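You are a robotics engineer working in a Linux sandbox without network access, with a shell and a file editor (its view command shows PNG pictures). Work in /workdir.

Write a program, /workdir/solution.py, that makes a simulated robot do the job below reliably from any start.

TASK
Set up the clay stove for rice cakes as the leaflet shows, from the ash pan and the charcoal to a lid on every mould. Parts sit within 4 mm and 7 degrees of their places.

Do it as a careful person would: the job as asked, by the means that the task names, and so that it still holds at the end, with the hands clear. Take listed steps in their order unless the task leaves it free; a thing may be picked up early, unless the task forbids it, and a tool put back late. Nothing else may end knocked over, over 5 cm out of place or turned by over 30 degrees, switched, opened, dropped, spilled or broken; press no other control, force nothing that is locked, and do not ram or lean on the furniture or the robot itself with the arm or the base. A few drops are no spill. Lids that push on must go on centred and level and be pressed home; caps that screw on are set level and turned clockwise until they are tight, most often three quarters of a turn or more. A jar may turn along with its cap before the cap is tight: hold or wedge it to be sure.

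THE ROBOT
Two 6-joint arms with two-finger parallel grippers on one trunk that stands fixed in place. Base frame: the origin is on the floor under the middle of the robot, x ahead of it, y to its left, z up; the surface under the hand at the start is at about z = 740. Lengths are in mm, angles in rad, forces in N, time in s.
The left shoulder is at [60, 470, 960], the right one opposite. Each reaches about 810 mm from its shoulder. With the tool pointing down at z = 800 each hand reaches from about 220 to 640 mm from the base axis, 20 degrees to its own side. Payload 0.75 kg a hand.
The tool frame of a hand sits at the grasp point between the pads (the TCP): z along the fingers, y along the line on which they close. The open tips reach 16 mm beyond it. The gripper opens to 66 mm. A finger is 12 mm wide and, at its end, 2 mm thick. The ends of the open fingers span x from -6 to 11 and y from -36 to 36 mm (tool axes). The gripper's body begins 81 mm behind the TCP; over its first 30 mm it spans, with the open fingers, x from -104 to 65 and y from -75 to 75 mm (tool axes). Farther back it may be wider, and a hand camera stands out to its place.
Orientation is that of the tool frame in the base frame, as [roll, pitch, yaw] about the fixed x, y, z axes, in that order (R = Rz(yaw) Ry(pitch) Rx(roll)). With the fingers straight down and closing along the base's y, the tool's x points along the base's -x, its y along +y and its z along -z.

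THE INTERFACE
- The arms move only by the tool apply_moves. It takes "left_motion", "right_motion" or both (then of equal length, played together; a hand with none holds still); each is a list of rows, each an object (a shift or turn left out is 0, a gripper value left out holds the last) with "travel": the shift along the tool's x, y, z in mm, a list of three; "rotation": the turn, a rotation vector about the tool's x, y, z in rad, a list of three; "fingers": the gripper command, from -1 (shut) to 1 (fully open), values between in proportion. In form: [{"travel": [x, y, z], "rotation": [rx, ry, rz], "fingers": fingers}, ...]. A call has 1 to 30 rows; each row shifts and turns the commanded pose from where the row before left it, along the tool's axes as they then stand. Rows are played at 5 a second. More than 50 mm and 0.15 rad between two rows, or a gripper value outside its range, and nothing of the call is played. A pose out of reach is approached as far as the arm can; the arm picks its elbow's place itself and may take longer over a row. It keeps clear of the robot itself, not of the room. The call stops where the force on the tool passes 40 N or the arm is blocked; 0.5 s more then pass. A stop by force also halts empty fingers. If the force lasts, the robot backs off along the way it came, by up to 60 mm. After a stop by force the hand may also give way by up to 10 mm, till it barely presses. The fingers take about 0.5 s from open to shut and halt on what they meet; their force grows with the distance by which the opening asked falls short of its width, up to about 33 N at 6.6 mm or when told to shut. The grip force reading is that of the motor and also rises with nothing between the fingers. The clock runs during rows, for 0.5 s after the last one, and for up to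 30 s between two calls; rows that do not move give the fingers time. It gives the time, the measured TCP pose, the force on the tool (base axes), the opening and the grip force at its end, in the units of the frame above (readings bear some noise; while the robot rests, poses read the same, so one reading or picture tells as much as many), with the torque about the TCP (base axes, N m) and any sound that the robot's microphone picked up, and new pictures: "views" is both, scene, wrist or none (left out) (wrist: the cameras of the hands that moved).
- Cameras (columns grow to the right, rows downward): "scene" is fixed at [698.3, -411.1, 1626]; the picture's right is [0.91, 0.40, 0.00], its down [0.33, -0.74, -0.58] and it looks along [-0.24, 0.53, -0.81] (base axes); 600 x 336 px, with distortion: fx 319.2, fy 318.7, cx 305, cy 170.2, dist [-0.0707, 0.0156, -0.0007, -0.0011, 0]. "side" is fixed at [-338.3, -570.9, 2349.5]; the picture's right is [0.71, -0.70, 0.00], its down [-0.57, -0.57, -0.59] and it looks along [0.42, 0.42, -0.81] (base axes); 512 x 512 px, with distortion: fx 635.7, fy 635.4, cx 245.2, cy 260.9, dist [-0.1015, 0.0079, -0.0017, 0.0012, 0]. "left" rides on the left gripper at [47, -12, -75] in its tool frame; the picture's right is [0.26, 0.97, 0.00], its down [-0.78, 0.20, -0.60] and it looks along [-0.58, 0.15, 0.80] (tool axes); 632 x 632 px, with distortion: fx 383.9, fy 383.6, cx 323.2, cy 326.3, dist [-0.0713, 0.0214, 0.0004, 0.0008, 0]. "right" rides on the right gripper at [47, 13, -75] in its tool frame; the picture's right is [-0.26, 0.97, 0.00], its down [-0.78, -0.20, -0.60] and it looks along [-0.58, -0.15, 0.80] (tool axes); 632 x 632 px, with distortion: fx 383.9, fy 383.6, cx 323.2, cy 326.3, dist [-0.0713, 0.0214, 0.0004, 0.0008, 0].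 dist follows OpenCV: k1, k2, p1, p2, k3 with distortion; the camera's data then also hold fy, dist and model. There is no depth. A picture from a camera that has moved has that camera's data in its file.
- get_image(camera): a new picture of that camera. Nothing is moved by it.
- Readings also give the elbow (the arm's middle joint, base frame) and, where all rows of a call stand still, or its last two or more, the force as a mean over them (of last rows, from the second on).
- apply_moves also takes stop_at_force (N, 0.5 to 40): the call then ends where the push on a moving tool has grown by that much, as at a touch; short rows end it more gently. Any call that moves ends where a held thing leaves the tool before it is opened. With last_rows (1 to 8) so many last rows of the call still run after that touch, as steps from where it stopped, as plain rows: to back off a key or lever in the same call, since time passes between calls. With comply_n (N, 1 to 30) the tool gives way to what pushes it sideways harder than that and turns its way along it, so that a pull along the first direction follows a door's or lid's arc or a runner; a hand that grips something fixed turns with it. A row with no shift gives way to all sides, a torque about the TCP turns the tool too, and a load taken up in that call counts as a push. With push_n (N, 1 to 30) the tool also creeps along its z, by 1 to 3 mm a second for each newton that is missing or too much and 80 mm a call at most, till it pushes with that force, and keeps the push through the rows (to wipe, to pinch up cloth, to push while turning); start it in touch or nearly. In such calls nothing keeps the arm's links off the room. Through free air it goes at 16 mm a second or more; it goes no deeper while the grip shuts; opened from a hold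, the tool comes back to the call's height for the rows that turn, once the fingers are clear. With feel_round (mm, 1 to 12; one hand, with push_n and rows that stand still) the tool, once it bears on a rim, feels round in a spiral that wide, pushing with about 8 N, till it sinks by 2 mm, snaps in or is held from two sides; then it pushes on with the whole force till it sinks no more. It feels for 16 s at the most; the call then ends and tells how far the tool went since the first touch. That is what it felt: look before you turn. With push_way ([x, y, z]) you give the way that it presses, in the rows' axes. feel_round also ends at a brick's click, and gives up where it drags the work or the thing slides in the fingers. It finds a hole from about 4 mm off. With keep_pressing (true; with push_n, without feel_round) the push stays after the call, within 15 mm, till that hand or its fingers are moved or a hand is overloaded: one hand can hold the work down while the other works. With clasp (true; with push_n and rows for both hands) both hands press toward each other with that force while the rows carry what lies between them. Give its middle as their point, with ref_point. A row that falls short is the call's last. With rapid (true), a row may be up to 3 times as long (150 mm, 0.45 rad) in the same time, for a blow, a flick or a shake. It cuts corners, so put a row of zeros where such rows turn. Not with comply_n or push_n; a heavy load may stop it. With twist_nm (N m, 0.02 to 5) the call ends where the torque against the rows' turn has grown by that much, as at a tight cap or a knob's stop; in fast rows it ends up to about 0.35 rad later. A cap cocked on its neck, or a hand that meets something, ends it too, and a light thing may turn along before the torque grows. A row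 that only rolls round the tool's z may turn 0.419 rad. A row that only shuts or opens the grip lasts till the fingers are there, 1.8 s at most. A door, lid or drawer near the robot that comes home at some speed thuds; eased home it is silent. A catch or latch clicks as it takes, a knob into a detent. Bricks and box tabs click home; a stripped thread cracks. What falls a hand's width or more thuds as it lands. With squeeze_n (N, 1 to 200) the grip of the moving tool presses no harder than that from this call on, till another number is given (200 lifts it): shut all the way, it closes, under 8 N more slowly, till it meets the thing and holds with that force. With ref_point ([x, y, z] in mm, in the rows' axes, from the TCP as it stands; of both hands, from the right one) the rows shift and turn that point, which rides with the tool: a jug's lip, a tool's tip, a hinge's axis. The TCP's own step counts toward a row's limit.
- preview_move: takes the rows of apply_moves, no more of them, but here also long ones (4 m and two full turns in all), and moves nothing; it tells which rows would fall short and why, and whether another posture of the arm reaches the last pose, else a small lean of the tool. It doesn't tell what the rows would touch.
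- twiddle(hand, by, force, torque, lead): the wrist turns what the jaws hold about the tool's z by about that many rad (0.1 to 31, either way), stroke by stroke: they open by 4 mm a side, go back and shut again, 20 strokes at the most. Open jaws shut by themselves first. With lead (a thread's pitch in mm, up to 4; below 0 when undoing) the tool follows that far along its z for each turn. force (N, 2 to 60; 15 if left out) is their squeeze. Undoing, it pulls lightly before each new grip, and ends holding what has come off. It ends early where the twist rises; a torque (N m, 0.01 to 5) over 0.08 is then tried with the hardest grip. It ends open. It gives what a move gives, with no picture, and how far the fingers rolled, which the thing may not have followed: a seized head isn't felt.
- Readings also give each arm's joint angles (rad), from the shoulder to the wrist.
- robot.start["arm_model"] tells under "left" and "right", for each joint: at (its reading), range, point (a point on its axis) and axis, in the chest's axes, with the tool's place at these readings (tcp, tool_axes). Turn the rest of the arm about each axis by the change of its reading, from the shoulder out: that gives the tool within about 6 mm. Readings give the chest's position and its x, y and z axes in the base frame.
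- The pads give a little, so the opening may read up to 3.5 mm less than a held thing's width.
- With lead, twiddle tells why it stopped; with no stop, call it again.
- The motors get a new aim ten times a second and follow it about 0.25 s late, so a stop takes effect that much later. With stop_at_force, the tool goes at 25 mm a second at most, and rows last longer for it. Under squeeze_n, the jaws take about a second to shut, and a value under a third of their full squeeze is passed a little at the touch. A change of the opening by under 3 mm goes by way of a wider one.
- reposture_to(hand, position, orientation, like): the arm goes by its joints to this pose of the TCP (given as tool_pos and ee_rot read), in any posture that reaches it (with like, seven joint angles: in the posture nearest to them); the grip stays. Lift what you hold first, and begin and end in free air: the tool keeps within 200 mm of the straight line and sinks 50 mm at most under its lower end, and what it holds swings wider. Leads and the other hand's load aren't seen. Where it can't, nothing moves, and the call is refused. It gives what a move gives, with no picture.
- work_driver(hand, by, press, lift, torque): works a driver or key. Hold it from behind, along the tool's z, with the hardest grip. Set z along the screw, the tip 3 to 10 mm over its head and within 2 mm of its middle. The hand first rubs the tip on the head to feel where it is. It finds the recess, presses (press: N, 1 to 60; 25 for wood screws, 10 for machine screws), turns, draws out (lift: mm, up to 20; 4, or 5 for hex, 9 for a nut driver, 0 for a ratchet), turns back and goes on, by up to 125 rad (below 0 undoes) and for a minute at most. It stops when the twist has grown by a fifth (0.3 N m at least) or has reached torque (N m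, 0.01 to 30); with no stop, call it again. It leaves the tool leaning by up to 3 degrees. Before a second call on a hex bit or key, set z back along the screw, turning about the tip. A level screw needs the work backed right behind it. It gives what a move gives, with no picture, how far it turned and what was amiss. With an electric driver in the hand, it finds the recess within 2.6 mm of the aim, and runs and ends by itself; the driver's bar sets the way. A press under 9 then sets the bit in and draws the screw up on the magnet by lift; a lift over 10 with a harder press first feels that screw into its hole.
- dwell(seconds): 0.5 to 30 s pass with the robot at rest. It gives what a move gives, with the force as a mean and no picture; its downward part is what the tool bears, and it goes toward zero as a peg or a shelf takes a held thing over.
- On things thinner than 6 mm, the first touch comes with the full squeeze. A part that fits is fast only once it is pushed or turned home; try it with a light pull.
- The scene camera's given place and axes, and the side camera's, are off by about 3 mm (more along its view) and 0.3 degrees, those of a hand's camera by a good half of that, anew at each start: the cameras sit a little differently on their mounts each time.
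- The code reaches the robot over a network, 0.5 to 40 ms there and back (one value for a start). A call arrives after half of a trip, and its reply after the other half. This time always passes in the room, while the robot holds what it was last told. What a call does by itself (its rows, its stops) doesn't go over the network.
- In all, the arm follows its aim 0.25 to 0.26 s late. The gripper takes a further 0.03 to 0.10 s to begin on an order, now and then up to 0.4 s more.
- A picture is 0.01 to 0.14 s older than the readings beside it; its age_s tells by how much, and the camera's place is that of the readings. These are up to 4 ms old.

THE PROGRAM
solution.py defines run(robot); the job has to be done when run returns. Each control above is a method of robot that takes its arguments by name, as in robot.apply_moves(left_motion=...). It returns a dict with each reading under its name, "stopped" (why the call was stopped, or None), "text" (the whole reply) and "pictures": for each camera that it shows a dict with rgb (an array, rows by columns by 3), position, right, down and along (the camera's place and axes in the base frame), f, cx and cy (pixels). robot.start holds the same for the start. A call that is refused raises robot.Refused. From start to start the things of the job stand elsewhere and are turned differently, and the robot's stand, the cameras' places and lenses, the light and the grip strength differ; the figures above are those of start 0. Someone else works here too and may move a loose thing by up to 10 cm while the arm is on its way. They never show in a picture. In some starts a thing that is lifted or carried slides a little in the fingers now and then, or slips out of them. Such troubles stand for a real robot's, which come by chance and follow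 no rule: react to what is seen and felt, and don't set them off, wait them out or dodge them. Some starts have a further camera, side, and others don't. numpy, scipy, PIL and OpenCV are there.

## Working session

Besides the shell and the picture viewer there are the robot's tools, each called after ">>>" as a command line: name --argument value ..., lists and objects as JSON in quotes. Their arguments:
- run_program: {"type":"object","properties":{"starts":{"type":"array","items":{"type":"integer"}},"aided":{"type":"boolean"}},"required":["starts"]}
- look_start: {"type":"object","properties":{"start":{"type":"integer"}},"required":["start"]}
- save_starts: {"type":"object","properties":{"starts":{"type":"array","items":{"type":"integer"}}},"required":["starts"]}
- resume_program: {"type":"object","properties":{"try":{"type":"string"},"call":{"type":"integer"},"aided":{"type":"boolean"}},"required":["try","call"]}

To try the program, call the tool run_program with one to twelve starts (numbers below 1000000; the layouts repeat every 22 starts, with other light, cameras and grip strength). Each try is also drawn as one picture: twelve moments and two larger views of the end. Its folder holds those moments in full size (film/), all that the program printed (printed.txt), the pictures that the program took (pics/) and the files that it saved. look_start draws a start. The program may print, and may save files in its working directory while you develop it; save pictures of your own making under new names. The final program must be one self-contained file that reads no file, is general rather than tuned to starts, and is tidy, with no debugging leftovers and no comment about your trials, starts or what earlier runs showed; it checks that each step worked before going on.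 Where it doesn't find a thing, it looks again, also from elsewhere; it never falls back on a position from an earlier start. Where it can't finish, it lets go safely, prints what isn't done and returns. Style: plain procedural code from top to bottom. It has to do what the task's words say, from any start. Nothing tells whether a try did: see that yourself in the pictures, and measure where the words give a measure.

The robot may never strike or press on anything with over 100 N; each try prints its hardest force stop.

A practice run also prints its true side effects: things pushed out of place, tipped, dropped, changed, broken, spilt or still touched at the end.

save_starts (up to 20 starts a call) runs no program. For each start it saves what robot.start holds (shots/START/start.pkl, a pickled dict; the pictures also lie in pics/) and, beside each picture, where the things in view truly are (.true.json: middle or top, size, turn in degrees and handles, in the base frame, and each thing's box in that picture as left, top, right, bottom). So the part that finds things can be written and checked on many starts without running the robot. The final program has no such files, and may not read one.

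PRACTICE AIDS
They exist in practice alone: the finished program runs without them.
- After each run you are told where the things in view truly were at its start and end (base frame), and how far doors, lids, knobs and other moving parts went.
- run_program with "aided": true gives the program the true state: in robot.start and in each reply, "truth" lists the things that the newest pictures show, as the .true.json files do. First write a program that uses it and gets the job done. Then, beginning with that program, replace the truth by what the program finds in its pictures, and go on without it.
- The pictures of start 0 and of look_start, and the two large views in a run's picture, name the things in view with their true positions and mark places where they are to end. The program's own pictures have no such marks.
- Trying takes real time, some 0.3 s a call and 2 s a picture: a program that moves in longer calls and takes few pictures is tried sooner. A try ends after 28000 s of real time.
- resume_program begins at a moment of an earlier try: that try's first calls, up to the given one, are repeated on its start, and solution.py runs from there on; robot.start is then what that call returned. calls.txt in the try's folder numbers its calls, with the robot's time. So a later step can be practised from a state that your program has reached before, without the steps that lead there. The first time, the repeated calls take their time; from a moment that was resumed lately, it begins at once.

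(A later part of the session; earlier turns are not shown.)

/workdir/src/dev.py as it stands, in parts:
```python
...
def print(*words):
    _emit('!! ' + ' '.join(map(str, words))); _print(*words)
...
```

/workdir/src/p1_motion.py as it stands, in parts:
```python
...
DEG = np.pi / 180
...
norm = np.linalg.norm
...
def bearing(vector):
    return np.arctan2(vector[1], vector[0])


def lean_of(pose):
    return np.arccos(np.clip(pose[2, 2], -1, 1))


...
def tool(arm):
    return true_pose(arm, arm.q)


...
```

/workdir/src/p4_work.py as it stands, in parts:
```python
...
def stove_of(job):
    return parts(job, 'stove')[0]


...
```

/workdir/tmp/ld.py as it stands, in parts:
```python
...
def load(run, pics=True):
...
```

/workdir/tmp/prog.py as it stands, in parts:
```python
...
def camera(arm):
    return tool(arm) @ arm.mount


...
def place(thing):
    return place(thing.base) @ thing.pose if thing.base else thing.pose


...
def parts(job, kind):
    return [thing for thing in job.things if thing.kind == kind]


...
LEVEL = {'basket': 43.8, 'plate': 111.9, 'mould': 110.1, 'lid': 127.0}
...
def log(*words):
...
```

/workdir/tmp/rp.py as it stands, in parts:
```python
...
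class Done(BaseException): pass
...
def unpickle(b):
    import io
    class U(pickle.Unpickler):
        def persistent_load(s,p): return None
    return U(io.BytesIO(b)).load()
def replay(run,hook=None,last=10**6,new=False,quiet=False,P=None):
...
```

```bash
cd /workdir; cat src/p5_main.py; cat src/devlog.py src/dev.py; cat tmp/chk.py; cat tmp/rp.py; cat tmp/st.py tmp/res.py tmp/ed.py
```

```text
# ---------------------------------------------------------------- the job

def list_seats():
    """The places to fill, in the leaflet's order. Each lies on the stove or on the part in another."""
    def seat(kind, under, pose, entry):
        return Record(kind=kind, under=under, pose=pose, entry=entry, part=None)

    plate = seat('plate', None, frame(LEVEL['plate'] * UP), 15)
    moulds = [seat('mould', plate, frame(hole + (LEVEL['mould'] - LEVEL['plate']) * UP), 16) for hole in HOLES]
    lids = [seat('lid', mould, frame((LEVEL['lid'] - LEVEL['mould']) * UP), 10) for mould in moulds]
    return [seat('pan', None, PAN_HOME, 0), seat('basket', None, frame(LEVEL['basket'] * UP), 13), plate] + moulds + lids


def seat_pose(job, seat):
    return upright(place(seat.under.part if seat.under else stove_of(job))) @ seat.pose


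def misfit(job, thing, seat):
    """How far the part is from its seat, as a share of the 4 mm and 7 degrees allowed.

    The plate is judged at its holes, as their places depend on its turn. The doorway guides the pan,
    so its depth counts most.
    """
    off = inv(seat_pose(job, seat)) @ place(thing)
    turn = 0 if is_round(thing.kind) else wrap(bearing(off[:3, 0]), np.pi)
    shift = norm(off[:3, 3] * ([0.4, 0.8, 0.4] if thing.kind == 'pan' else [1, 1, 0.7])) + 67 * abs(turn) * (thing.kind == 'plate')
    log('  sits', thing.kind, np.round(off[:3, 3], 1), 'lean', round(lean_of(off) / DEG, 1), 'turn', round(turn / DEG, 1), job, thing.seen and thing.seen.arm, thing)
    return max(shift / 4, max(abs(turn), lean_of(off)) / (7 * DEG))


def claim(job, seat, allowed):
    """Gives the seat to a part that was seen to sit in it, if there is one."""
    for thing in parts(job, seat.kind):
        if thing.base and thing.seen and not thing.seated and not thing.misses and misfit(job, thing, seat) < allowed:
            seat.part, thing.seated = thing, True
            return True
    return False


def plan_relay(job, seat, thing, tilts, drop):
    """A plan that brings a part to a spot from which an arm can take it on to the seat, or None."""
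    target, ways, options = seat_pose(job, seat), fetches(job, thing), []
    if not ways:
        return None
    shoulders = easiest(ways)[1].arm.shoulder, nearer_arm(job, target).shoulder
    spots = free_spots(job, thing.kind, lambda point: sum(norm(point - shoulder) ** 4 for shoulder in shoulders), thing)
    for pose in [on_table(target @ pan_drawn(135))] * (seat.kind == 'pan') + spots:
        first, moved = len(options) < 4 and plan_move(job, ways, pose), imagined(thing.kind, pose)
        then = supposing(job, thing, moved)
        onward = first and plan_move(then, ways_to_take(then, moved, tilts, False), target, drop)
        options += [(first[0] + 2 * onward[0], first[1])] if onward else []
    return easiest(options)


def plan_unblocking(job, thing):
    """A plan that moves the nearest small part that can be moved away from this one, or None."""
    others = [other for other in parts(job, 'mould') + parts(job, 'lid') if other is not thing and not other.base]
    for other in sorted(others, key=lambda other: norm(spot(other) - spot(thing))):
        best = norm(spot(other) - spot(thing)) < 200 and plan_clearing(job, other, lambda point: norm(point - spot(thing)) > 220)
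        if best:
            return best
    return None


def nearer_arm(job, pose):
    return min(job.arms, key=lambda arm: norm(arm.shoulder - pose[:3, 3]))


def choose(job, seat):
    """A plan for the seat, and whether it leads right there. If none does, a part is first moved on the table."""
    drop, target = pan_way if seat.kind == 'pan' else best_drop, seat_pose(job, seat)
    tilts = TILTS[3:7] if seat.kind == 'pan' else TILTS[:6]
    loose = sorted((thing for thing in parts(job, seat.kind) if not thing.seated),
                   key=lambda thing: norm(spot(thing) - nearer_arm(job, target).shoulder) - 1000 * bool(thing.base))
    planners = (lambda thing: plan_move(job, ways_to_take(job, thing, tilts, False), target, drop),
                lambda thing: plan_relay(job, seat, thing, tilts, drop), lambda thing: plan_unblocking(job, thing))
    for planner in planners:
        best = next(filter(None, map(planner, loose)), None)
        if best:
            return best[1], planner is planners[0]
    raise Trouble(f'no arm can bring a {seat.kind} to its place')


def try_to_fill(job, seat, allowed):
    take_stock(job)
    if claim(job, seat, allowed):
        return
    if all(thing.seated for thing in parts(job, seat.kind)):
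        survey(job, [seat.kind])
    if all(thing.seated for thing in parts(job, seat.kind)):
        raise Trouble(f'no loose {seat.kind} was found')
    if seat.kind == 'pan' and not any(thing.base for thing in job.things):
        make_way_for_pan(job)
    plan, direct = choose(job, seat)
    if not direct:
        return shift_part(job, plan)
    if seat.kind == 'pan' and not plan.thing.base:
        check_stove(job, look_from(job, plan.arm, plan.target @ pan_drawn(*PAN_WAY[0]) @ plan.hold))
        log('rehearse', job, plan.arm)
    take(job, plan)
    thing = (slide_in if seat.kind == 'pan' else set_in)(job, plan, seat)
    thing.misses = int(not thing.seen)
    take_stock(job)
    claim(job, seat, allowed)


def attempt(job, step, *details):
    """Does a step, after clearing up what the one before left undone. Tells whether it went through."""
    try:
        if job.troubled:
            recover(job)
        job.troubled = False
        step(job, *details)
    except (Trouble, job.robot.Refused) as trouble:
        print(trouble)
        job.troubled = True
    return not job.troubled


def fill(job, seat):
    """Works at a seat until a part is seen to sit in it, asking less of it at each try."""
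    job.kind = seat.kind
    for allowed in np.linspace(0.5 if seat.kind == 'plate' else 0.7, 0.95, 10):
        if not seat.part:
            attempt(job, try_to_fill, seat, allowed)
    note_covers(job)
    return bool(seat.part)


def note_covers(job):
    """Marks the seated parts that others hide."""
    for seat in job.seats:
        above = [other for other in job.seats if other.under is seat or (seat.kind, other.kind) == ('basket', 'plate')]
        if seat.part:
            seat.part.covered = bool(above) and all(other.part for other in above)


def inspect(job, kind):
    """Looks afresh at the seated parts of a kind, and frees the seats of those that do not sit well."""
    seats = [seat for seat in job.seats if seat.kind == kind and seat.part and not seat.part.covered]
    for seat in seats:
        seat.part.seen = None
        loosen(job, seat.part, 2, 1.5 * DEG)
    for distance in (230, 280, 200):
        unseen = [seat.part for seat in seats if not seat.part.seen]
        if unseen and kind == 'pan':
            headings = bearing(place(unseen[0])[:3, 1]) + np.array([-25, 0, 25]) * DEG
            look_at(job, carried(place(unseen[0]), [0, -50, 20]), distance - 40, headings=headings, tilts=(15, 25, 35))
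        elif unseen:
            look_at(job, np.mean([spot(thing) for thing in unseen], 0), distance)
    for seat in seats:
        if not seat.part.seen or misfit(job, seat.part, seat) > 0.95:
            print(f'a {kind} does not sit well')
            seat.part.seated, seat.part.misses, seat.part = False, int(not seat.part.seen), None
    note_covers(job)


def find_parts(job):
    survey(job, COUNT)
    if not parts(job, 'stove'):
        raise Trouble('the stove was not found')
    job.stove_home = spot(stove_of(job)).copy()
    job.field = cv2.convexHull(np.float32([spot(thing)[:2] for thing in job.things]))
    find_doorway(job)
    job.stove_goal = stove_goal(job)


def set_up(job):
    """Fills the seats kind by kind, and inspects the moulds, the lids and at last the pan again."""
    for kind, inspected in (('pan', []), ('basket', []), ('plate', []), ('mould', ['mould']), ('lid', ['lid']), ('pan', ['pan'])):
        seats = [seat for seat in job.seats if seat.kind == kind]
        for _ in range(3):
            if not all(seat.part or fill(job, seat) for seat in seats):
                return
            if inspected:
                attempt(job, inspect, kind)
            if all(seat.part for seat in seats):
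                break
        else:
            return


def withdraw(job):
    for arm in job.arms:
        go(job, arm, PARKED[arm.name])
        arm.parked = True


def run(robot):
    job = Record(robot=robot, arms=[new_arm('left'), new_arm('right')], things=[], seats=list_seats(), kind=None,
                 troubled=False, doubt=np.diag(np.tile(ERROR_SPREAD, 2) ** 2))
    note(job, robot.start)
    for arm in job.arms:
        arm.command = ideal_joints(arm, read_pose(job, arm))
        take_view(job, arm)
    if any(attempt(job, find_parts) for _ in range(3)):
        set_up(job)
    finish(job)


def finish(job):
    """Takes the hands clear and tells what is not done. A part that cannot be set down is let go low over what is below."""
    if not any(attempt(job, withdraw) for _ in range(3)):
        for arm in job.arms:
            if arm.held:
                rows = [{'travel': (read_pose(job, arm)[:3, :3].T @ [0, 0, -10]).tolist()}] * 30
                note(job, job.robot.apply_moves(**{arm.name + '_motion': rows}, stop_at_force=12))
                arm.command, arm.held = ideal_joints(arm, read_pose(job, arm)), None
            grip(job, arm, OPEN)
            lift_clear(job, arm)
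    undone = [seat.kind for seat in job.seats if not seat.part]
    print('Not done: ' + ', '.join(f'{undone.count(kind)} {kind}' for kind in COUNT if kind in undone) if undone else 'The stove is set up.')

# ---- development log
_lines = []
def log(*words):
    out = []; job = next((w for w in words if hasattr(w, 'things')), None)
    for w in words:
        if w is job or w is None: continue
        if hasattr(w, 'shoulder'):
            out.append(w.name[0].upper() + ' t%d' % round(np.arccos(min(1, -tool(w)[2, 2])) / DEG))
            if w.held: out.append('%s %s op %.1f' % (np.round(step_of(w.plan.hold @ w.grasp) / [1, 1, 1, DEG, DEG, DEG], 1), 'S%.2f' % w.held.found.support if w.held.seen is w.view else 'UNSEEN', w.opening))
            out.append('[' + ' '.join(t.kind[:2] + '%d' % (100 * t.found.support) for t in job.things if t.seen is w.view and (t.base or t.kind == 'stove')) + ']')
            out.append('miss:' + ','.join(t.kind for t in job.things if t.misses) if any(t.misses for t in job.things) else '')
        elif hasattr(w, 'heading'): out.append('%s %s %s clock %d' % (w.thing.kind, np.round(spot(w.thing)).astype(int), 'S%.2f' % w.thing.found.support if w.thing.seen is w.arm.view else 'UNSEEN', job.reply['clock']))
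        elif hasattr(w, 'kind'): out.append('S%.2f' % w.found.support if w.seen else 'UNSEEN')
        else: out.append(str(w))
    _emit(' '.join(o for o in out if o))
_emit = print

# ---- development only: records all calls
import pickle as _pickle, copy as _copy, os as _os
np.set_printoptions(suppress=True, linewidth=200)
class _Rec:
    def __init__(s, robot):
        s._r = robot; s.start = robot.start; s.Refused = robot.Refused; s.log = []; s.states = {}; s._keep('start', {}, robot.start)
    def _keep(s, name, kw, r):
        d = {k: v for k, v in r.items() if k != 'pictures'}
        d['pictures'] = {c: {**{k: v for k, v in p.items() if k != 'rgb'}, 'hash': int(p['rgb'][::7, ::7].astype(np.int64).sum())} for c, p in (r.get('pictures') or {}).items()}
        s.log.append((name, kw, d))
    def __getattr__(s, name):
        def call(**kw):
            r = getattr(s._r, name)(**kw); s._keep(name, kw, r); return r
        return call
def _emit(text):
    open('dev.txt', 'a').write('%d %s\n' % (len(_rec.log) - 1, text))
_print = print
def print(*words):
    _emit('!! ' + ' '.join(map(str, words))); _print(*words)
class _Pick(_pickle.Pickler):
    def persistent_id(s, o):
        return 'x' if o is _rec or (isinstance(o, Record) and (hasattr(o, 'layers') or hasattr(o, 'on_edge'))) or (isinstance(o, dict) and 'pictures' in o) else None
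class _Unpick(_pickle.Unpickler):
    def persistent_load(s, p): return None
_try_to_fill = try_to_fill
def try_to_fill(job, seat, *a):
    import io
    f = io.BytesIO(); _Pick(f).dump(job); _rec.states[len(_rec.log) - 1] = f.getvalue()
    _try_to_fill(job, seat, *a)
_run = run
def run(robot):
    global _rec
    _rec = _Rec(robot)
    try:
        if robot.start['clock'] > 1:
            job = _Unpick(open('/workdir/tmp/resume.pkl', 'rb')).load(); job.robot = _rec; note(job, robot.start)
            _rec.states[0] = open('/workdir/tmp/resume.pkl', 'rb').read()
            set_up(job); finish(job)
        else:
            _run(_rec)
    finally:
        _pickle.dump(_rec.log, open('log.pkl', 'wb')); _pickle.dump(_rec.states, open('states.pkl', 'wb'))
        _print('clock', _rec.log[-1][2]['clock'], 'calls', len(_rec.log))
# end state against the truth, and the troubles, for the runs with a given number
import sys,glob,pickle,re,numpy as np
for d in sorted(sum((glob.glob(f'/workdir/runs/{a}*') for a in sys.argv[1:]),[]),key=lambda d:(d.split('_')[0],int(d.split('start')[-1]))):
    try: L=pickle.load(open(d+'/log.pkl','rb'))
    except Exception: print(d,'no log'); continue
    T=[e[2]['truth'] for e in L if e[2].get('truth')]
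    txt=open(d+'/dev.txt').read().split('\n'); tr=[l[:70] for l in txt if '!!' in l and 'set up' not in l]
    out=''
    if T:
        T=T[-1]; st=[t for t in T if t['name']=='clay stove']; pl=[t for t in T if t['name']=='mould plate']
        if st and pl:
            st,pl=st[0],pl[0]; c=np.array(st['centre'][:2]); a=np.radians(st['yaw']); R=np.array([[np.cos(a),np.sin(a)],[-np.sin(a),np.cos(a)]])
            H=np.array([[0,0]]+[67.1*np.array([np.cos(x),np.sin(x)]) for x in np.radians(30+60*np.arange(6))]); E={}
            for t in T:
                p=R@(t['centre'][:2]-c); n=t['name'].split()[-1]
                e={'pan':np.hypot(p[0],p[1]+74.3),'basket':np.hypot(*p),'plate':np.hypot(*p)}.get(n,np.linalg.norm(H-p,axis=1).min())
                if n!='stove': E.setdefault(n,[]).append((round(float(e),1),t['tilt']))
            out=' '.join(f'{n} {max(v)[0]}/{max(x[1] for x in v)}' for n,v in E.items())+' dyaw %d'%((pl['yaw']-st['yaw']+90)%180-90)
    ins=[l for l in txt if '  in [' in l]
    print(d.split('/')[-1],'L%d'%(int(d.split('start')[-1])%22),int(L[-1][2]['clock']),'s',out,'| in',len(ins),'| takes',sum(' take ' in l for l in txt),'|',tr[:4],len(tr))
# replays a run's log through its own solution.py (or the current sources with -n), drawing overlays for the given calls
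import sys; sys.path.insert(0,'/workdir/tmp')
from ld import *
import traceback, types
np.set_printoptions(precision=2,suppress=True,linewidth=190)
class Done(BaseException): pass
def program(run=None):
    src=open(f'/workdir/runs/{run}/solution.py').read().split('# ---- development only')[0] if run else ''.join(open(f).read() for f in sorted(glob.glob('/workdir/src/p[0-9]*.py'))+['/workdir/src/devlog.py'])
    path='/workdir/tmp/prog_r.py'; open(path,'w').write(src); P=types.ModuleType('P'); exec(compile(src,path,'exec'),P.__dict__); return P
def draw(P,job,view,zoom=2,gamma=.7):
    im=np.clip(view.rgb,0,255); im=(255*(im/255)**gamma); im[view.free==0]=im[view.free==0]*.85+[0,0,25]; im=cv2.resize(im.astype(np.uint8),None,fx=zoom,fy=zoom,interpolation=cv2.INTER_CUBIC)
    def pts(px,cols):
        for p,c in zip(np.clip(px,-1000,2000),cols): cv2.circle(im,(int((p[0]*zoom+(zoom-1)/2)*16),int((p[1]*zoom+(zoom-1)/2)*16)),26,c,-1,cv2.LINE_AA,4)
    a=view.arm
    for t in job.things+([a.held] if a.held else []):
        if t.seen is view: pts(P.project(view,P.carried(t.found.pose,t.found.edges[:,:3])),[(0,255,0) if o else (255,0,255) for o in t.found.on_edge])
        elif t is a.held: e=P.EDGES[t.kind]; pts(P.project(view,P.carried(P.inv(a.mount)@a.grasp,e[:,:3])),[(255,255,0)]*len(e))
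        else:
            e,_=P.visible_edges(job,view,t,P.place(t))
            if len(e): pts(P.project(view,P.carried(P.inv(P.camera(a))@P.place(t),e[:,:3])),[(0,200,255)]*len(e))
    return im[::-1,::-1].copy()
class Replay:
    class Refused(Exception): pass
    def __init__(s,log,last): s.log=log; s.start=log[0][2]; s.i=0; s.last=last
    def __getattr__(s,name):
        def call(**kw):
            s.i+=1
            if s.i>=len(s.log) or s.i>s.last: raise Done()
            if s.log[s.i][0]!=name: print('call',s.i,'differs',name,s.log[s.i][0]); raise Done()
            return s.log[s.i][2]
        return call
def unpickle(b):
    import io
    class U(pickle.Unpickler):
        def persistent_load(s,p): return None
    return U(io.BytesIO(b)).load()
def replay(run,hook=None,last=10**6,new=False,quiet=False,P=None):
    P=P or program(None if new else run); R=Replay(load(run),10**6); R.pic=0; look=P.look
    def hooked(job,arm,*a,**k):
        v=look(job,arm,*a,**k); R.job=job
        R.pic=R.i
        if hook: hook(P,R.pic,job,v)
        if R.pic>=last: raise Done()
        return v
    P.look=hooked
    P._emit=(lambda *w:None) if quiet else (lambda *w:print(R.i,*w))
    try:
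        if R.start['clock']>1:
            job=unpickle(pickle.load(open(f'/workdir/runs/{run}/states.pkl','rb'))[0]); job.robot=R; P.note(job,R.start); P.set_up(job)
        else: P.run(R)
    except Done: pass
    except Exception: print(''.join(traceback.format_exc().splitlines(True)[-4:]))
    return P,R
if __name__=='__main__':
    want=[int(a) for a in sys.argv[2:] if a.isdigit()]; ims=[]; crop=[a for a in sys.argv if a.startswith('crop=')]
    def hook(P,i,job,v):
        if i in want:
            im=draw(P,job,v)
            if crop: x,y,z=[2*int(a) for a in crop[0][5:].split(',')]; im=cv2.resize(im[y:y+z,x:x+z],(1264,1264),interpolation=cv2.INTER_CUBIC)
            cv2.putText(im,str(i),(20,60),0,2,(255,255,0),4); ims.append(im)
            print(i,'tilt',round(np.arccos(-P.tool(v.arm)[2,2])/P.DEG,1),np.round(P.tool(v.arm)[:3,3]),[(t.kind,round(float(t.found.support),2)) for t in job.things+([v.arm.held] if v.arm.held else []) if t.seen is v])
    replay(sys.argv[1],hook,max(want,default=10**6),'-n' in sys.argv,'-v' not in sys.argv)
    if ims: montage(ims,cols=1 if len(ims)==1 else 2 if len(ims)<=4 else 3,size=1100 if len(ims)==1 else 750 if len(ims)<=4 else 520)
# loads a saved job state into the current sources
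import sys; sys.path.insert(0,'/workdir/tmp')
from rp import *
P=program(); P._emit=print
def state(run,call=None):
    S=pickle.load(open(f'/workdir/runs/{run}/states.pkl','rb')); call=max(S) if call is None else call
    return unpickle(S[call])
globals().update({k:v for k,v in P.__dict__.items() if not k.startswith('__') and k not in('run','load')})
import sys,pickle
S=pickle.load(open(f'/workdir/runs/{sys.argv[1]}/states.pkl','rb')); print(sorted(S))
if len(sys.argv)>2: open('/workdir/tmp/resume.pkl','wb').write(S[int(sys.argv[2])])
def sub(f,*pairs):
    f='/workdir/'+f; s=open(f).read()
    for a,b in zip(pairs[::2],pairs[1::2]):
        assert a in s,(f,a); s=s.replace(a,b)
    open(f,'w').write(s)
def between(f,a,b,new):
    f='/workdir/'+f; s=open(f).read(); i=s.index(a); j=s.index(b,i+1) if b else len(s); open(f,'w').write(s[:i]+new+s[j:])
```

```bash
cd /workdir; ls runs | tail -12; python tmp/chk.py 016; for s in 24 27 30 34 40; do echo == $s; grep -n -E "plate|above|down" runs/016*start$s/dev.txt | head -14 | cut -c1-170; done
```

```text
014_start0
015_start3
015_start4
015_start5
016_start23
016_start24
016_start26
016_start27
016_start30
016_start34
016_start40
016_start42
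016_start23 L1 859 s pan 0.9/0 basket 1.0/0 plate 1.0/0 mould 3.0/0 lid 520.1/0 dyaw 0 | in 2 | takes 25 | ['62 !! the pan is not where it was seen', '333 !! the lid is not where it was seen', '342 !! the lid is not where it was seen', '351 !! the lid is not where it was seen'] 11
016_start24 L2 701 s pan 2.2/0 basket 1.0/0 plate 1.4/0 mould 2.7/0 lid 3.3/0 dyaw 0 | in 3 | takes 24 | [] 0
016_start26 L4 162 s pan 384.0/0 basket 537.0/0 plate 295.1/0 mould 410.7/0 lid 351.7/0 dyaw -54 | in 0 | takes 2 | ['50 !! no arm can bring a pan to its place', '53 !! no arm can bring a pan to its place', '56 !! no arm can bring a pan to its place', '59 !! no arm can bring a pan to its place'] 11
016_start27 L5 593 s pan 1.4/0 basket 0.0/0 plate 1.4/0 mould 3.4/0 lid 3.4/0 dyaw 1 | in 2 | takes 20 | [] 0
016_start30 L8 678 s pan 1.5/0 basket 2.8/0 plate 3.2/0 mould 3.7/0 lid 4.2/0 dyaw 0 | in 2 | takes 26 | ['44 !! the left arm was stopped: out of reach', '233 !! the fingers missed the lid', '237 !! the lid is not where it was seen'] 3
016_start34 L12 916 s pan 0.8/0 basket 1.0/0 plate 2.2/0 mould 3.1/0 lid 4.4/0 dyaw 0 | in 2 | takes 25 | ['360 !! the mould is not where it was seen'] 1
016_start40 L18 788 s pan 0.7/0 basket 2.2/0 plate 3.2/0 mould 4.6/0 lid 5.9/0 dyaw 0 | in 2 | takes 28 | ['326 !! the lid is not where it was seen'] 1
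016_start42 L20 158 s pan 120.3/0 basket 409.3/0 plate 280.1/0 mould 415.3/0 lid 489.1/0 dyaw 42 | in 2 | takes 2 | ['68 !! row 1 steps farther than a row can; nothing moved', '69 !! row 1 steps farther than a row can; nothing moved', '70 !! row 1 steps farther than a row can; nothing moved', '71 !! row 1 steps farther than a row can; nothing moved'] 13
== 24
48:90   above [ 0.1 -0.3 -1.1]
49:91   down [ 0.6 -0.5 -0.9]
51:95 take L t0 [] plate [505 521 740] S0.96 clock 184
55:102   above [-0.5 -0.6 -0.5]
56:103   down [0.9 0.6 0.7]
57:106   sits plate [-0.7  0.4  1.9] lean 0.1 turn 0.1 L t0 [st100 pl94] S0.95
62:114   above [-0.   0.1 -0.3]
63:115   down [-0.4  0.2 -1.2]
69:127   above [ 0.1 -0.1 -0.1]
70:128   down [ 0.3 -0.3 -0.1]
76:142   above [-0.6 -0.2 -1.3]
77:143   down [-1.  -0.1 -0.4]
86:168   above [-0.  -0.4  0.3]
87:169   down [ 0.  -0.3 -1.3]
== 27
37:75   above [-0.  -1.2 -0.4]
38:76   down [-0.2 -0.2 -0.5]
40:80 take L t0 [] plate [553 718 740] S0.92 clock 172
44:88   above [-0.2 -0.2 -0.5]
45:89   down [-0.  -0.2  0.5]
46:92   sits plate [-0.1  0.3  2.2] lean 0.1 turn 0.3 L t1 [st95 pl95] S0.96
51:105   above [ 0.5 -0.3 -0.3]
52:106   down [-0.3 -0.6 -0.7]
58:123   above [ 0.4 -1.   1.7]
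59:124   down [ 0.9 -0.7 -0.2]
65:141   above [-0.3 -1.1 -2.1]
66:142   down [ 0.1 -0.8 -1.4]
72:158   above [ 0.8  0.4 -0.4]
73:159   down [-0.5  1.  -0.3]
== 30
35:87   above [ 0.7 -0.1  0. ]
36:88   down [ 0.2 -0.  -0.6]
38:92 take L t0 [] plate [483 698 740] S0.90 clock 189
42:101   above [ 0.4 -0.6  0.5]
43:102   down [ 0.8 -1.4  0.2]
44:105   sits plate [0.4 1.8 2.3] lean 0.3 turn -0.3 L t1 [st82 pl97] S0.97
45:105   sits plate [0.4 1.8 2.3] lean 0.3 turn -0.3 L t1 [st82 pl97] S0.97
46:106 take L t1 [st87 pl95] plate [473 379 854] S0.96 clock 210
50:117   above [ 0.6 -0.8  0.6]
51:118   down [0.  1.4 0.4]
52:121   sits plate [-0.8 -0.4  2.4] lean 0.2 turn 0.4 L t2 [st100 pl93] S0.94
53:121   sits plate [-0.8 -0.4  2.4] lean 0.2 turn 0.4 L t2 [st100 pl93] S0.94
58:130   above [-0.2  0.7 -0. ]
59:131   down [-0.3 -0.4  0.6]
== 34
56:201   above [-0.6 -1.   0.5]
57:202   down [ 0.9 -0.3 -0.7]
59:206 take L t1 [st94 ba62] plate [424 599 740] S0.89 clock 386
63:218   above [ 0.1 -0.3  1.1]
64:219   down [ 1.2 -0.8  0.7]
65:222   sits plate [0.2 1.5 2.1] lean 0.2 turn 0.0 L t3 [st82 pl92] S0.92
66:222   sits plate [0.2 1.5 2.1] lean 0.2 turn 0.0 L t3 [st82 pl92] S0.92
71:236   above [-0.3  0.  -0.5]
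72:237   down [ 0.8 -1.  -0.1]
78:252   above [ 1.5 -1.   0.4]
79:253   down [-0.3 -0.4 -0.5]
85:269   above [0.4 0.3 0.8]
86:270   down [ 0.3 -0.3  1.2]
92:291   above [ 0.9 -2.5  0.7]
== 40
24:56   above [ 2.  -0.2  4.8]
25:57   down [-0.7  0.2 -0.4]
27:61 take L t8 [] plate [519 460 740] S0.97 clock 125
31:79   above [ 0.5 -0.4  0.3]
32:80   down [ 0.1 -1.   0.9]
33:83   sits plate [1.1 0.5 1.7] lean 0.1 turn 0.1 L t7 [st92 pl98] S0.98
38:96   above [-0.1 -0.3 -0.7]
39:97   down [-0.2 -0.2 -0.3]
48:124   above [ 0.  -0.1  0.4]
49:125   down [-0.  -0.1 -0.4]
58:152   above [ 0.6 -0.2 -0.3]
59:153   down [-0.1 -0.2 -0.6]
68:180   above [-0.1 -0.3  0.9]
69:181   down [-1.  -0.3 -0. ]
```

```bash
cd /workdir; cat tmp/ld.py; python - <<'E'
import pickle,glob
d=glob.glob('runs/016*start40')[0]
L=pickle.load(open(d+'/log.pkl','rb'))
T=[e[2]['truth'] for e in L if e[2].get('truth')]
for t in T[-1]: print(t)
print(L[-1][2]['text'][:1500])
E
```

```text
import pickle, glob, os, numpy as np, cv2
from PIL import Image
def load(run, pics=True):
    log = pickle.load(open(f'/workdir/runs/{run}/log.pkl', 'rb'))
    if pics:
        H = {}
        for f in glob.glob(f'/workdir/runs/{run}/pics/*.png'):
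            if f.endswith(('left.png', 'right.png', 'scene.png', 'side.png')):
                a = np.array(Image.open(f).convert('RGB')); H[int(a[::7, ::7].astype(np.int64).sum())] = (a, f)
        for _, _, r in log:
            for c, p in r['pictures'].items():
                if p['hash'] in H: p['rgb'], p['file'] = H[p['hash']]
    return log
def montage(ims, cols=3, size=520, out='/workdir/tmp/m.png'):
    ims = [cv2.resize(i, (size, int(size * i.shape[0] / i.shape[1])), interpolation=cv2.INTER_AREA if i.shape[1] > size else cv2.INTER_CUBIC) for i in ims]
    h = max(i.shape[0] for i in ims); ims = [np.pad(i, ((0, h - i.shape[0]), (0, 0), (0, 0))) for i in ims]
    while len(ims) % cols: ims.append(np.zeros_like(ims[0]))
    Image.fromarray(np.vstack([np.hstack(ims[i:i + cols]) for i in range(0, len(ims), cols)]).astype(np.uint8)).save(out)
def scatter(x, y, c=None, xr=None, yr=None, size=(280, 300), xt=None, title=''):
    w, h = size; im = np.full((h, w, 3), 255, np.uint8); x = np.asarray(x, float); y = np.asarray(y, float)
    xr = xr or (x.min(), x.max()); yr = yr or (y.min(), y.max()); fx = lambda v: int(30 + (v - xr[0]) / (xr[1] - xr[0] + 1e-9) * (w - 40)); fy = lambda v: int(h - 18 - (v - yr[0]) / (yr[1] - yr[0] + 1e-9) * (h - 30))
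    for v, l in (xt or [(v, '%.3g' % v) for v in np.linspace(*xr, 5)]): cv2.line(im, (fx(v), 0), (fx(v), h - 16), (220,) * 3); cv2.putText(im, str(l), (fx(v) - 10, h - 4), 0, .35, (0, 0, 0))
    for v in np.linspace(*yr, 5): cv2.line(im, (28, fy(v)), (w, fy(v)), (220,) * 3); cv2.putText(im, '%.2g' % v, (0, fy(v) + 3), 0, .35, (0, 0, 0))
    c = np.zeros(len(x)) if c is None else np.asarray(c, float); col = cv2.applyColorMap((255 * (c - c.min()) / (np.ptp(c) + 1e-9)).astype(np.uint8)[None], cv2.COLORMAP_JET)[0][:, ::-1]
    for a, b, k in zip(x, y, col): cv2.circle(im, (fx(a), fy(b)), 2, tuple(int(v) for v in k), -1)
    cv2.putText(im, title, (35, 10), 0, .4, (0, 0, 0)); return im
{'name': 'clay stove', 'centre': [554.0, 141.0, 800.0], 'size': [253.0, 253.0, 121.0], 'yaw': -90.0, 'tilt': 0, 'foot_top_z': [740.0, 861.0]}
{'name': 'ash pan', 'centre': [479.0, 141.0, 764.0], 'size': [84.0, 155.0, 32.0], 'yaw': -90.0, 'tilt': 0, 'foot_top_z': [748.0, 780.0]}
{'name': 'charcoal basket', 'centre': [552.0, 140.0, 812.0], 'size': [110.0, 110.0, 57.0], 'yaw': 147.0, 'tilt': 0, 'foot_top_z': [784.0, 841.0]}
{'name': 'mould plate', 'centre': [555.0, 138.0, 857.0], 'size': [254.0, 221.0, 11.0], 'yaw': 90.0, 'tilt': 0, 'foot_top_z': [852.0, 863.0]}
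{'name': 'clay mould', 'centre': [554.0, 138.0, 861.0], 'size': [56.0, 56.0, 23.0], 'yaw': 43.0, 'tilt': 0, 'foot_top_z': [850.0, 873.0]}
{'name': 'mould lid', 'centre': [520.0, 196.0, 884.0], 'size': [58.0, 58.0, 35.0], 'yaw': 3.0, 'tilt': 0, 'foot_top_z': [867.0, 902.0]}
{'name': 'clay mould', 'centre': [590.0, 79.0, 861.0], 'size': [56.0, 56.0, 23.0], 'yaw': 79.0, 'tilt': 0, 'foot_top_z': [850.0, 873.0]}
{'name': 'mould lid', 'centre': [488.0, 138.0, 884.0], 'size': [58.0, 58.0, 35.0], 'yaw': 6.0, 'tilt': 0, 'foot_top_z': [867.0, 902.0]}
{'name': 'clay mould', 'centre': [520.0, 197.0, 861.0], 'size': [56.0, 56.0, 23.0], 'yaw': 156.0, 'tilt': 0, 'foot_top_z': [850.0, 873.0]}
{'name': 'mould lid', 'centre': [520.0, 79.0, 884.0], 'size': [58.0, 58.0, 35.0], 'yaw': -72.0, 'tilt': 0, 'foot_top_z': [867.0, 902.0]}
{'name': 'clay mould', 'centre': [520.0, 80.0, 861.0], 'size': [56.0, 56.0, 23.0], 'yaw': -171.0, 'tilt': 0, 'foot_top_z': [850.0, 873.0]}
{'name': 'mould lid', 'centre': [589.0, 196.0, 884.0], 'size': [58.0, 58.0, 35.0], 'yaw': -4.0, 'tilt': 0, 'foot_top_z': [867.0, 902.0]}
{'name': 'clay mould', 'centre': [487.0, 138.0, 861.0], 'size': [56.0, 56.0, 23.0], 'yaw': 2.0, 'tilt': 0, 'foot_top_z': [850.0, 873.0]}
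{'name': 'mould lid', 'centre': [592.0, 79.0, 884.0], 'size': [58.0, 58.0, 35.0], 'yaw': 40.0, 'tilt': 0, 'foot_top_z': [867.0, 902.0]}
{'name': 'clay mould', 'centre': [590.0, 196.0, 861.0], 'size': [56.0, 56.0, 23.0], 'yaw': 101.0, 'tilt': 0, 'foot_top_z': [850.0, 873.0]}
{'name': 'mould lid', 'centre': [624.0, 139.0, 884.0], 'size': [58.0, 58.0, 35.0], 'yaw': -15.0, 'tilt': 0, 'foot_top_z': [867.0, 902.0]}
clock: 788.2
left_tool_pos: [341.6, 606.0, 1036.7]
left_ee_rot: [-3.091, -0.021, -2.772]
left_force: [7.8, 2.9, 0.2]
left_wrist_torque: [0.13, -0.2, 0.04]
left_opening: 66.0
left_grip_force: 0.1
left_joint angles: [-0.48, -0.133, 0.0, 1.801, 0.049, 1.501, -0.115]
left_elbow: [79.3, 478.7, 1265.0]
right_tool_pos: [306.8, -504.5, 1038.8]
right_ee_rot: [-3.098, -0.033, 3.107]
right_force: [-7.0, 1.9, -2.9]
right_wrist_torque: [0.03, 0.28, -0.05]
right_opening: 66.0
right_grip_force: 0.1
right_joint angles: [-0.101, -0.34, 0.0, 1.993, -0.047, 1.52, -0.066]
right_elbow: [17.7, -469.5, 1263.5]
right joints allow a turn about the tool's z of: [3.142, -2.967]
chest position: [0.1, -0.2, 960.0]
chest axes: [[1.0, 0.0, 0.0], [0.0, 1.0, 0.0], [0.0, 0.0, 1.0]]
```

```bash
cd /workdir/tmp; cat > acc.py <<'E'
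from st import *
import sys
for d in sorted(sum((glob.glob(f'/workdir/runs/{a}*') for a in sys.argv[1:]),[])):
    run=d.split('/')[-1]
    L=pickle.load(open(d+'/log.pkl','rb')); S=pickle.load(open(d+'/states.pkl','rb'))
    call=max(S); job=unpickle(S[call])
    T=[e[2]['truth'] for e in L[:call+1] if e[2].get('truth')]
    last={}
    T=[e[2]['truth'] for e in L if e[2].get('truth')][-1]
    st=[t for t in T if t['name']=='clay stove'][0]
    if not any(t.kind=='plate' and t.base for t in job.things): continue
    c=np.array(st['centre'][:2]); a=np.radians(st['yaw']); R=np.array([[np.cos(a),np.sin(a)],[-np.sin(a),np.cos(a)]])
    print(run,'stove yaw',st['yaw'],'est',round(bearing(stove_of(job).pose[:3,0])/DEG,1), 'lean',round(lean_of(stove_of(job).pose)/DEG,2), 'z', round(stove_of(job).pose[2,3]-740,1))
    for kind in ('basket','plate','mould','lid'):
        out=[]
        for t in job.things:
            if t.kind==kind and t.base:
                P_=[R@(np.array(u['centre'][:2])-c) for u in T if u['name'].split()[-1]==kind]
                p=min(P_,key=lambda p:norm(p-t.pose[:2,3]))
                if norm(p-t.pose[:2,3])<10: out.append(np.r_[R.T@(t.pose[:2,3]-p),t.pose[2,3]-LEVEL[kind], norm(t.pose[:2,3]), norm(p)])
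        out=np.array(out)
        if len(out): print('  ',kind,'est-truth (world xy), z:',out[:,:3].mean(0).round(1),'sd',out[:,:3].std(0).round(1), 'ring est/true', out[out[:,3]>30,3:].mean(0).round(1) if (out[:,3]>30).any() else '')
E
python acc.py 016 015 014
```

```text
014_start0 stove yaw -161.0 est -161.5 lean 0.08 z 0.3
   basket est-truth (world xy), z: [ 0.2  0.6 -3.8] sd [0. 0. 0.] ring est/true 
   plate est-truth (world xy), z: [-0.3  1.4  0.6] sd [0. 0. 0.] ring est/true 
   mould est-truth (world xy), z: [-0.7  0.5  0.9] sd [0.8 0.7 0.3] ring est/true [66.9 67.7]
   lid est-truth (world xy), z: [-0.5  0.1 -1. ] sd [0.1 0.4 0.1] ring est/true [65.  65.1]
015_start3 stove yaw 164.0 est 164.9 lean 0.09 z -0.0
   basket est-truth (world xy), z: [ 0.6  0.2 -0.1] sd [0. 0. 0.] ring est/true 
   plate est-truth (world xy), z: [0.4 0.2 0.7] sd [0. 0. 0.] ring est/true 
   mould est-truth (world xy), z: [ 0.4  0.2 -0. ] sd [0.3 0.4 0.1] ring est/true [67.7 68. ]
   lid est-truth (world xy), z: [ 0.6  0.  -0.1] sd [0.4 0.2 0.1] ring est/true [67.3 67.7]
015_start4 stove yaw -140.0 est -140.1 lean 0.08 z -0.1
   basket est-truth (world xy), z: [ 0.6  0.4 -0.1] sd [0. 0. 0.] ring est/true 
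   plate est-truth (world xy), z: [-0.7  0.3  0.8] sd [0. 0. 0.] ring est/true 
   mould est-truth (world xy), z: [-0.3  0.1  0.1] sd [0.6 0.5 0.1] ring est/true [67.7 68.2]
   lid est-truth (world xy), z: [-0.1 -0.  -0.1] sd [0.5 0.2 0. ] ring est/true [65.6 65.9]
016_start23 stove yaw -159.0 est -159.8 lean 0.09 z -0.0
   basket est-truth (world xy), z: [-0.2 -0.2 -0.3] sd [0. 0. 0.] ring est/true 
   plate est-truth (world xy), z: [ 0.3 -0.5  0.4] sd [0. 0. 0.] ring est/true 
   mould est-truth (world xy), z: [-0.2  0.   0.1] sd [0.7 0.5 0.1] ring est/true [68.1 68.5]
016_start24 stove yaw -150.0 est -149.7 lean 0.04 z -0.0
   basket est-truth (world xy), z: [ 0.4  0.  -0.2] sd [0. 0. 0.] ring est/true 
   plate est-truth (world xy), z: [-0.   0.2  0.4] sd [0. 0. 0.] ring est/true 
   mould est-truth (world xy), z: [ 0.   0.1 -0.2] sd [0.2 0.3 0.1] ring est/true [67.2 67.4]
   lid est-truth (world xy), z: [ 0.4  0.1 -0.4] sd [0.3 0.2 0.1] ring est/true [66.9 67.2]
016_start27 stove yaw -119.0 est -118.4 lean 0.0 z 0.0
   basket est-truth (world xy), z: [-0.5 -0.4  0.1] sd [0. 0. 0.] ring est/true 
   plate est-truth (world xy), z: [-0.7  0.7  0.9] sd [0. 0. 0.] ring est/true 
   mould est-truth (world xy), z: [-0.3  0.3  0.1] sd [0.4 0.4 0.1] ring est/true [67.1 67.6]
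   lid est-truth (world xy), z: [-0.2  0.1  0.2] sd [0.4 0.5 0.3] ring est/true [67.5 67.9]
016_start30 stove yaw -141.0 est -140.9 lean 0.08 z 0.0
   basket est-truth (world xy), z: [ 1.1  0.5 -0.6] sd [0. 0. 0.] ring est/true 
   plate est-truth (world xy), z: [-0.5  1.2  1. ] sd [0. 0. 0.] ring est/true 
   mould est-truth (world xy), z: [ 0.6  0.1 -0.1] sd [0.4 0.5 0.1] ring est/true [66.4 66.4]
   lid est-truth (world xy), z: [ 0.8  0.  -0.2] sd [0.6 0.4 0.1] ring est/true [67.1 67.7]
016_start34 stove yaw -138.0 est -136.8 lean 0.07 z -0.0
   basket est-truth (world xy), z: [ 0.4 -0.1 -0.4] sd [0. 0. 0.] ring est/true 
   plate est-truth (world xy), z: [-0.2  0.5  0.9] sd [0. 0. 0.] ring est/true 
   mould est-truth (world xy), z: [ 0.7  0.3 -0.1] sd [0.4 0.3 0.1] ring est/true [66.8 67.2]
   lid est-truth (world xy), z: [ 0.3 -0.1 -0.1] sd [0.5 0.4 0.2] ring est/true [67.1 67.7]
016_start40 stove yaw -90.0 est -89.5 lean 0.1 z -0.1
   basket est-truth (world xy), z: [-0.1  0.2  0.1] sd [0. 0. 0.] ring est/true 
   plate est-truth (world xy), z: [-0.6  1.1  0.5] sd [0. 0. 0.] ring est/true 
   mould est-truth (world xy), z: [ 0.1  0.1 -0.4] sd [0.5 0.2 0.1] ring est/true [67.8 68. ]
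   lid est-truth (world xy), z: [ 0.2  0.2 -0.5] sd [0.1 0.2 0.1] ring est/true [68.7 68.8]
```

```bash
cd /workdir/tmp; cat collect.py; cat bundle.py; nproc; free -g
```

```text
# replays runs and stores each view with the true things in it
from rp import *
KIND={'clay stove':'stove','ash pan':'pan','charcoal basket':'basket','mould plate':'plate','clay mould':'mould','mould lid':'lid'}
for run in sys.argv[1:]:
    out=[]; known={}
    def hook(P,i,job,v):
        a=v.arm; tr=[t for t in job.robot.log[i][2].get('truth',[]) if t['name'] in KIND]
        pairs=[]
        for t in job.things:
            c=[(np.linalg.norm(np.array(u['centre'][:2])-P.spot(t)[:2]),k) for k,u in enumerate(tr) if KIND[u['name']]==t.kind]
            if c and min(c)[0]<32: pairs.append((t,tr[min(c)[1]]))
        w=np.array([(1 if t.seen is v else .01)*(1 if t.kind!='basket' else .1) for t,u in pairs])
        off=np.average([np.array(u['centre'])-[0,0,u['size'][2]/2]-P.spot(t) for t,u in pairs],0,w) if pairs else np.zeros(3)
        free=np.pad(np.ones((622,622),np.uint8),5); tmp=P.Record(free=free,lens=v.lens)
        for side in(-1,1): P.blank_out(tmp,P.carried(P.inv(a.mount),P.finger_corners(a.opening,side)))
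        held=None
        if a.held:
            c=[(np.linalg.norm(np.array(u['centre'])-(P.tool(a)@a.grasp)[:3,3]-off),k) for k,u in enumerate(tr) if KIND[u['name']]==a.held.kind]
            held=(a.held.kind,P.inv(a.mount)@a.grasp,tr[min(c)[1]] if c else None)
        out.append(dict(run=run,call=i,rgb=v.rgb.astype(np.float16),free=free,lens={k:x for k,x in v.lens.items() if k!='rgb'},cam=P.shifted(P.camera(a),off),mount=a.mount,held=held,
                        things=[(KIND[u['name']],u,P.place(t)) for t,u in pairs]))
    replay(run,hook,quiet=True); pickle.dump(out,open(f'/workdir/tmp/views_{run}.pkl','wb')); print(run,len(out))
import sys; sys.path.insert(0,'/workdir/tmp')
from st import *
np.set_printoptions(precision=2,suppress=True,linewidth=190)
RED,GREEN,BLUE=3,4,5
exec(open('/workdir/tmp/groups.py').read())
def normals3(e):
    d=e[:,3:6]; vert=np.abs(d[:,2])>.9
    n1=np.where(vert[:,None],np.cross(e[:,6:9],d),np.cross(d,UP)); n2=np.where(vert[:,None],e[:,6:9],UP); return n1,n2
V=[]
for run in [a for a in sys.argv[1:] if a[0]!='-']:
    for v in pickle.load(open(f'/workdir/tmp/views_{run}.pkl','rb')):
        if (v['things'] or v['held']) and not (run=='014_start0' and v['call']>352 and v['call']%3): V.append(Record(**v))
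def layers(v):
    rgb=v.rgb.astype(np.float32); r=rgb[...,0]; v.layers=np.dstack([r-rgb[...,2],rgb[...,1:].mean(2),-np.minimum(r,110),rgb[...,2]])
names=list(G); gi={n:2*i for i,n in enumerate(names)}; geo=np.zeros(2*len(names)); N=len(geo)
prior=[x for n in names for x in G[n][4]]; inst={}
for v in V:
    v.i=N; N+=6; prior+=[6,6,6,.02,.02,.02]; v.items=[]
    for k,u,est in v.things:
        key=(k,tuple(u['centre']),u['yaw'])
        if key not in inst:
            z=u['foot_top_z'][0]; up=z>741
            if u['tilt']>0: continue
            inst[key]=Record(kind=k,pose=frame([*u['centre'][:2],z],rot_z(u['yaw']*DEG)),i=N,ctx='in' if up else 'on',sum=np.zeros(6),base=None); N+=6; prior+=[.3,.3,.3 if up else .02]+[.3*DEG if up else 1e-4]*2+[.3*DEG]
        v.items.append(inst[key])
    v.hand=None
    if v.held:
        k,pose,u=v.held; st=[t for t in v.items if t.kind=='stove']; over=bool(st) and norm((v.cam@pose-st[0].pose)[:2,3])<(225 if k=='pan' else 130) and (k!='pan' or abs((inv(st[0].pose)@v.cam@pose)[0,3])<15)
        if u and (k!='pan' or u['tilt']<4): v.hand=Record(kind=k,pose=pose,i=N,ctx='held in' if over else 'held',sum=np.zeros(6),truth=u); N+=6; prior+=[3,3,3,.04,.04,.04]
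    v.sum=np.zeros(6)
prior=np.array(prior,float); print(len(V),'views',len(inst),'things',N)
def edges_for(kind,ctx):
    out=[]
    for n,(k,c,e,use,_) in G.items():
        if k==kind and ctx in c:
            e=e.copy(); n1,n2=normals3(e); e[:,:3]+=geo[gi[n]]*n1+geo[gi[n]+1]*n2; out.append(np.c_[e,np.full(len(e),gi[n]),np.full(len(e),use)])
    return np.vstack(out)
def measure(v,width):
    layers(v); rows=[]; free=v.free
    for t in [v.hand]*bool(v.hand)+v.items:
        held=t is v.hand; pose=t.pose if held else inv(v.cam)@t.pose; e=edges_for(t.kind,t.ctx)
        if norm(pose[:3,3])>520: continue
        e=e[in_sight(v,e,pose)]
        if len(e): 
            others=[o for o in v.items if o is not t or t.kind=='stove']
            if others: e=e[~hidden_by(solids_of(others),carried(v.cam@pose,e[:,:3]),v.cam[:3,3])]
        if len(e)>8:
            px,nr,pull=edge_marks(v,e,pose); sc=v.lens['f']/carried(pose,e[:,:3])[:,2]; w=max(width,.8*np.median(sc)); off,steep=seek_edges(v,e,px,nr,w); n1,n2=normals3(e)
            rows.append((t,e,off,steep,pull,np.c_[(pull[:,:3]*n1).sum(1),(pull[:,:3]*n2).sum(1)],pose,sc,px,w))
        if held:
            v.free=free.copy()
            for ring in HULL[t.kind]: blank_out(v,carried(pose,ring))
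    v.free=free; del v.layers; return rows
for it,width in enumerate([10,7,5,3.5,2.5,2.5,2.2,2.2]):
    H=np.diag(1/prior**2); b=np.zeros(N); b[:len(geo)]=-geo/prior[:len(geo)]**2; stats={}
    for t in V+list(inst.values())+[v.hand for v in V if v.hand]: b[t.i:t.i+6]=-t.sum/prior[t.i:t.i+6]**2
    for v in V:
        v.rows=measure(v,width)
        if v.hand:
            T=v.cam@v.hand.pose; c=[0,0,v.hand.truth['size'][2]/2]; r=np.array(v.hand.truth['centre'])-carried(T,c); A=np.c_[T[:3,:3],np.cross(c,T[:3,:3])]
            J=np.c_[A,A@adjoint(inv(v.hand.pose))]; idx=np.r_[v.hand.i+np.arange(6),v.i+np.arange(6)]; w=1/.5**2/(1+(norm(r)/(width))**2); H[np.ix_(idx,idx)]+=w*J.T@J; b[idx]+=w*J.T@r
        for t,e,off,steep,pull,pg,pose,sc,px,wd in v.rows:
            g=e[:,10].astype(int); J=np.zeros((len(e),12+len(geo))); J[:,:6]=pull
            if t is not v.hand: J[:,6:12]=-pull@adjoint(inv(pose))
            idx=np.r_[t.i+np.arange(6),v.i+np.arange(6),np.arange(len(geo))]; w=np.clip((steep-1.5)/4,0,1)/(1+(off/(.45*wd))**2)**2/(.3*wd)**2
            J[np.arange(len(e)),12+g]=pg[:,0]; J[np.arange(len(e)),13+g]=pg[:,1]; J[e[:,11]==0,:12]=0
            H[np.ix_(idx,idx)]+=J.T*w@J; b[idx]+=J.T*w@off
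            for k in set(g): m=g==k; stats.setdefault((k,t.ctx),[]).append(np.c_[off[m],steep[m],sc[m]])
    if it<2: H[:len(geo),:len(geo)]+=np.eye(len(geo))*1e6
    x=np.linalg.solve(H,b); geo+=x[:len(geo)]
    for t in list(inst.values())+[v.hand for v in V if v.hand]: t.pose=t.pose@nudge(x[t.i:t.i+6]); t.sum+=x[t.i:t.i+6]
    for v in V: v.cam=v.cam@nudge(x[v.i:v.i+6]); v.sum+=x[v.i:v.i+6]
sd=np.sqrt(np.diag(inv(H)))
for n in names:
    k,c,e,use,_=G[n]; n1,n2=normals3(e); p=e[0,:3]+geo[gi[n]]*n1[0]+geo[gi[n]+1]*n2[0]; q=e[0,:3]; s=''
    for ctx in c:
        if (gi[n],ctx) in stats: a=np.vstack(stats[gi[n],ctx]); ok=(a[:,1]>2.5)&(np.abs(a[:,0])<np.maximum(1.2,.45*a[:,2])); s+=' %s:%d%% s%d e%.2f'%(ctx,100*ok.mean(),np.median(a[:,1]),np.sqrt(np.mean((a[ok,0]/a[ok,2])**2)) if ok.any() else 0)
    d=geo[gi[n]:gi[n]+2]; print('%-18s'%(k+' '+n.split(':')[1]),'d %5.2f %5.2f'%tuple(d),'±%.1f %.1f'%tuple(sd[gi[n]:gi[n]+2]),'z %.1f'%p[2],s)
print('instances rms',np.sqrt(np.mean([t.sum[:3]**2 for t in inst.values()],0)))
for key,t in inst.items():
    if t.ctx=='in' and '-i' in sys.argv: print(key,np.round(t.pose[:3,3],1))
def overlay(v):
    im=cv2.resize((255*(np.clip(v.rgb.astype(float),0,255)/255)**.7).astype(np.uint8),None,fx=2,fy=2,interpolation=cv2.INTER_CUBIC)
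    for t,e,off,steep,pull,pg,pose,sc,px,wd in v.rows:
        for p,o in zip(px,(steep>2.5)&(np.abs(off)<np.maximum(1.2,.45*sc))): cv2.circle(im,(int((p[0]*2+.5)*16),int((p[1]*2+.5)*16)),24,(0,255,0) if o else (255,0,255),-1,cv2.LINE_AA,4)
    return im[::-1,::-1]
os.makedirs('/workdir/tmp/ov',exist_ok=True)
for v in V: Image.fromarray(overlay(v)).save(f'/workdir/tmp/ov/{v.run[:3]}_{v.call}.jpg',quality=92)
2
               total        used        free      shared  buff/cache   available
Mem:               3           0           3           0           0           3
Swap:              0           0           0
```

```bash
cd /workdir/tmp; rm -f views_*.pkl; cat > col2.py <<'E'
# stores the views in which the plate was seen, with the fits of plate and stove
from rp import *
KIND={'clay stove':'stove','ash pan':'pan','charcoal basket':'basket','mould plate':'plate','clay mould':'mould','mould lid':'lid'}
for run in sys.argv[1:]:
    out=[]
    def hook(P,i,job,v):
        a=v.arm; tr={KIND[t['name']]:t for t in job.robot.log[i][2].get('truth',[]) if t['name'] in KIND}
        seen={t.kind:t for t in job.things+([a.held] if a.held else []) if t.seen is v}
        if sum(t.kind=='mould' and t.seated for t in job.things)>=3: raise Done()
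        if 'plate' in seen:
            p=seen['plate']; s=seen.get('stove')
            out.append(dict(run=run,call=i,rgb=v.rgb.astype(np.float16),free=v.free,lens={k:x for k,x in v.lens.items() if k!='rgb'},cam=P.camera(a),truth=tr,
               ctx='held' if p is a.held else 'in' if p.base else 'on', plate=(p.found.pose,p.found.edges,p.found.support), stove=s and (s.found.pose,s.found.edges,s.found.support), stove_map=P.stove_of(job).pose if P.parts(job,'stove') else None,
               plate_map=P.tool(a)@a.grasp if p is a.held else P.place(p)))
    replay(run,hook,quiet=True); pickle.dump(out,open(f'/workdir/tmp/views_{run}.pkl','wb')); print(run,len(out),[o['ctx'] for o in out].count('in'))
E
time (python col2.py 016_start23 016_start24 016_start27 016_start30 & python col2.py 016_start34 016_start40 015_start3 015_start4; wait)
```

```text
the pan is not where it was seen
016_start23 30 10
016_start24 26 10
016_start27 23 10
the left arm was stopped: out of reach
016_start30 29 12
016_start34 43 10
016_start40 23 13
015_start3 27 10
015_start4 105 12
real	1m26.277s
user	2m31.050s
sys	0m3.241s
```

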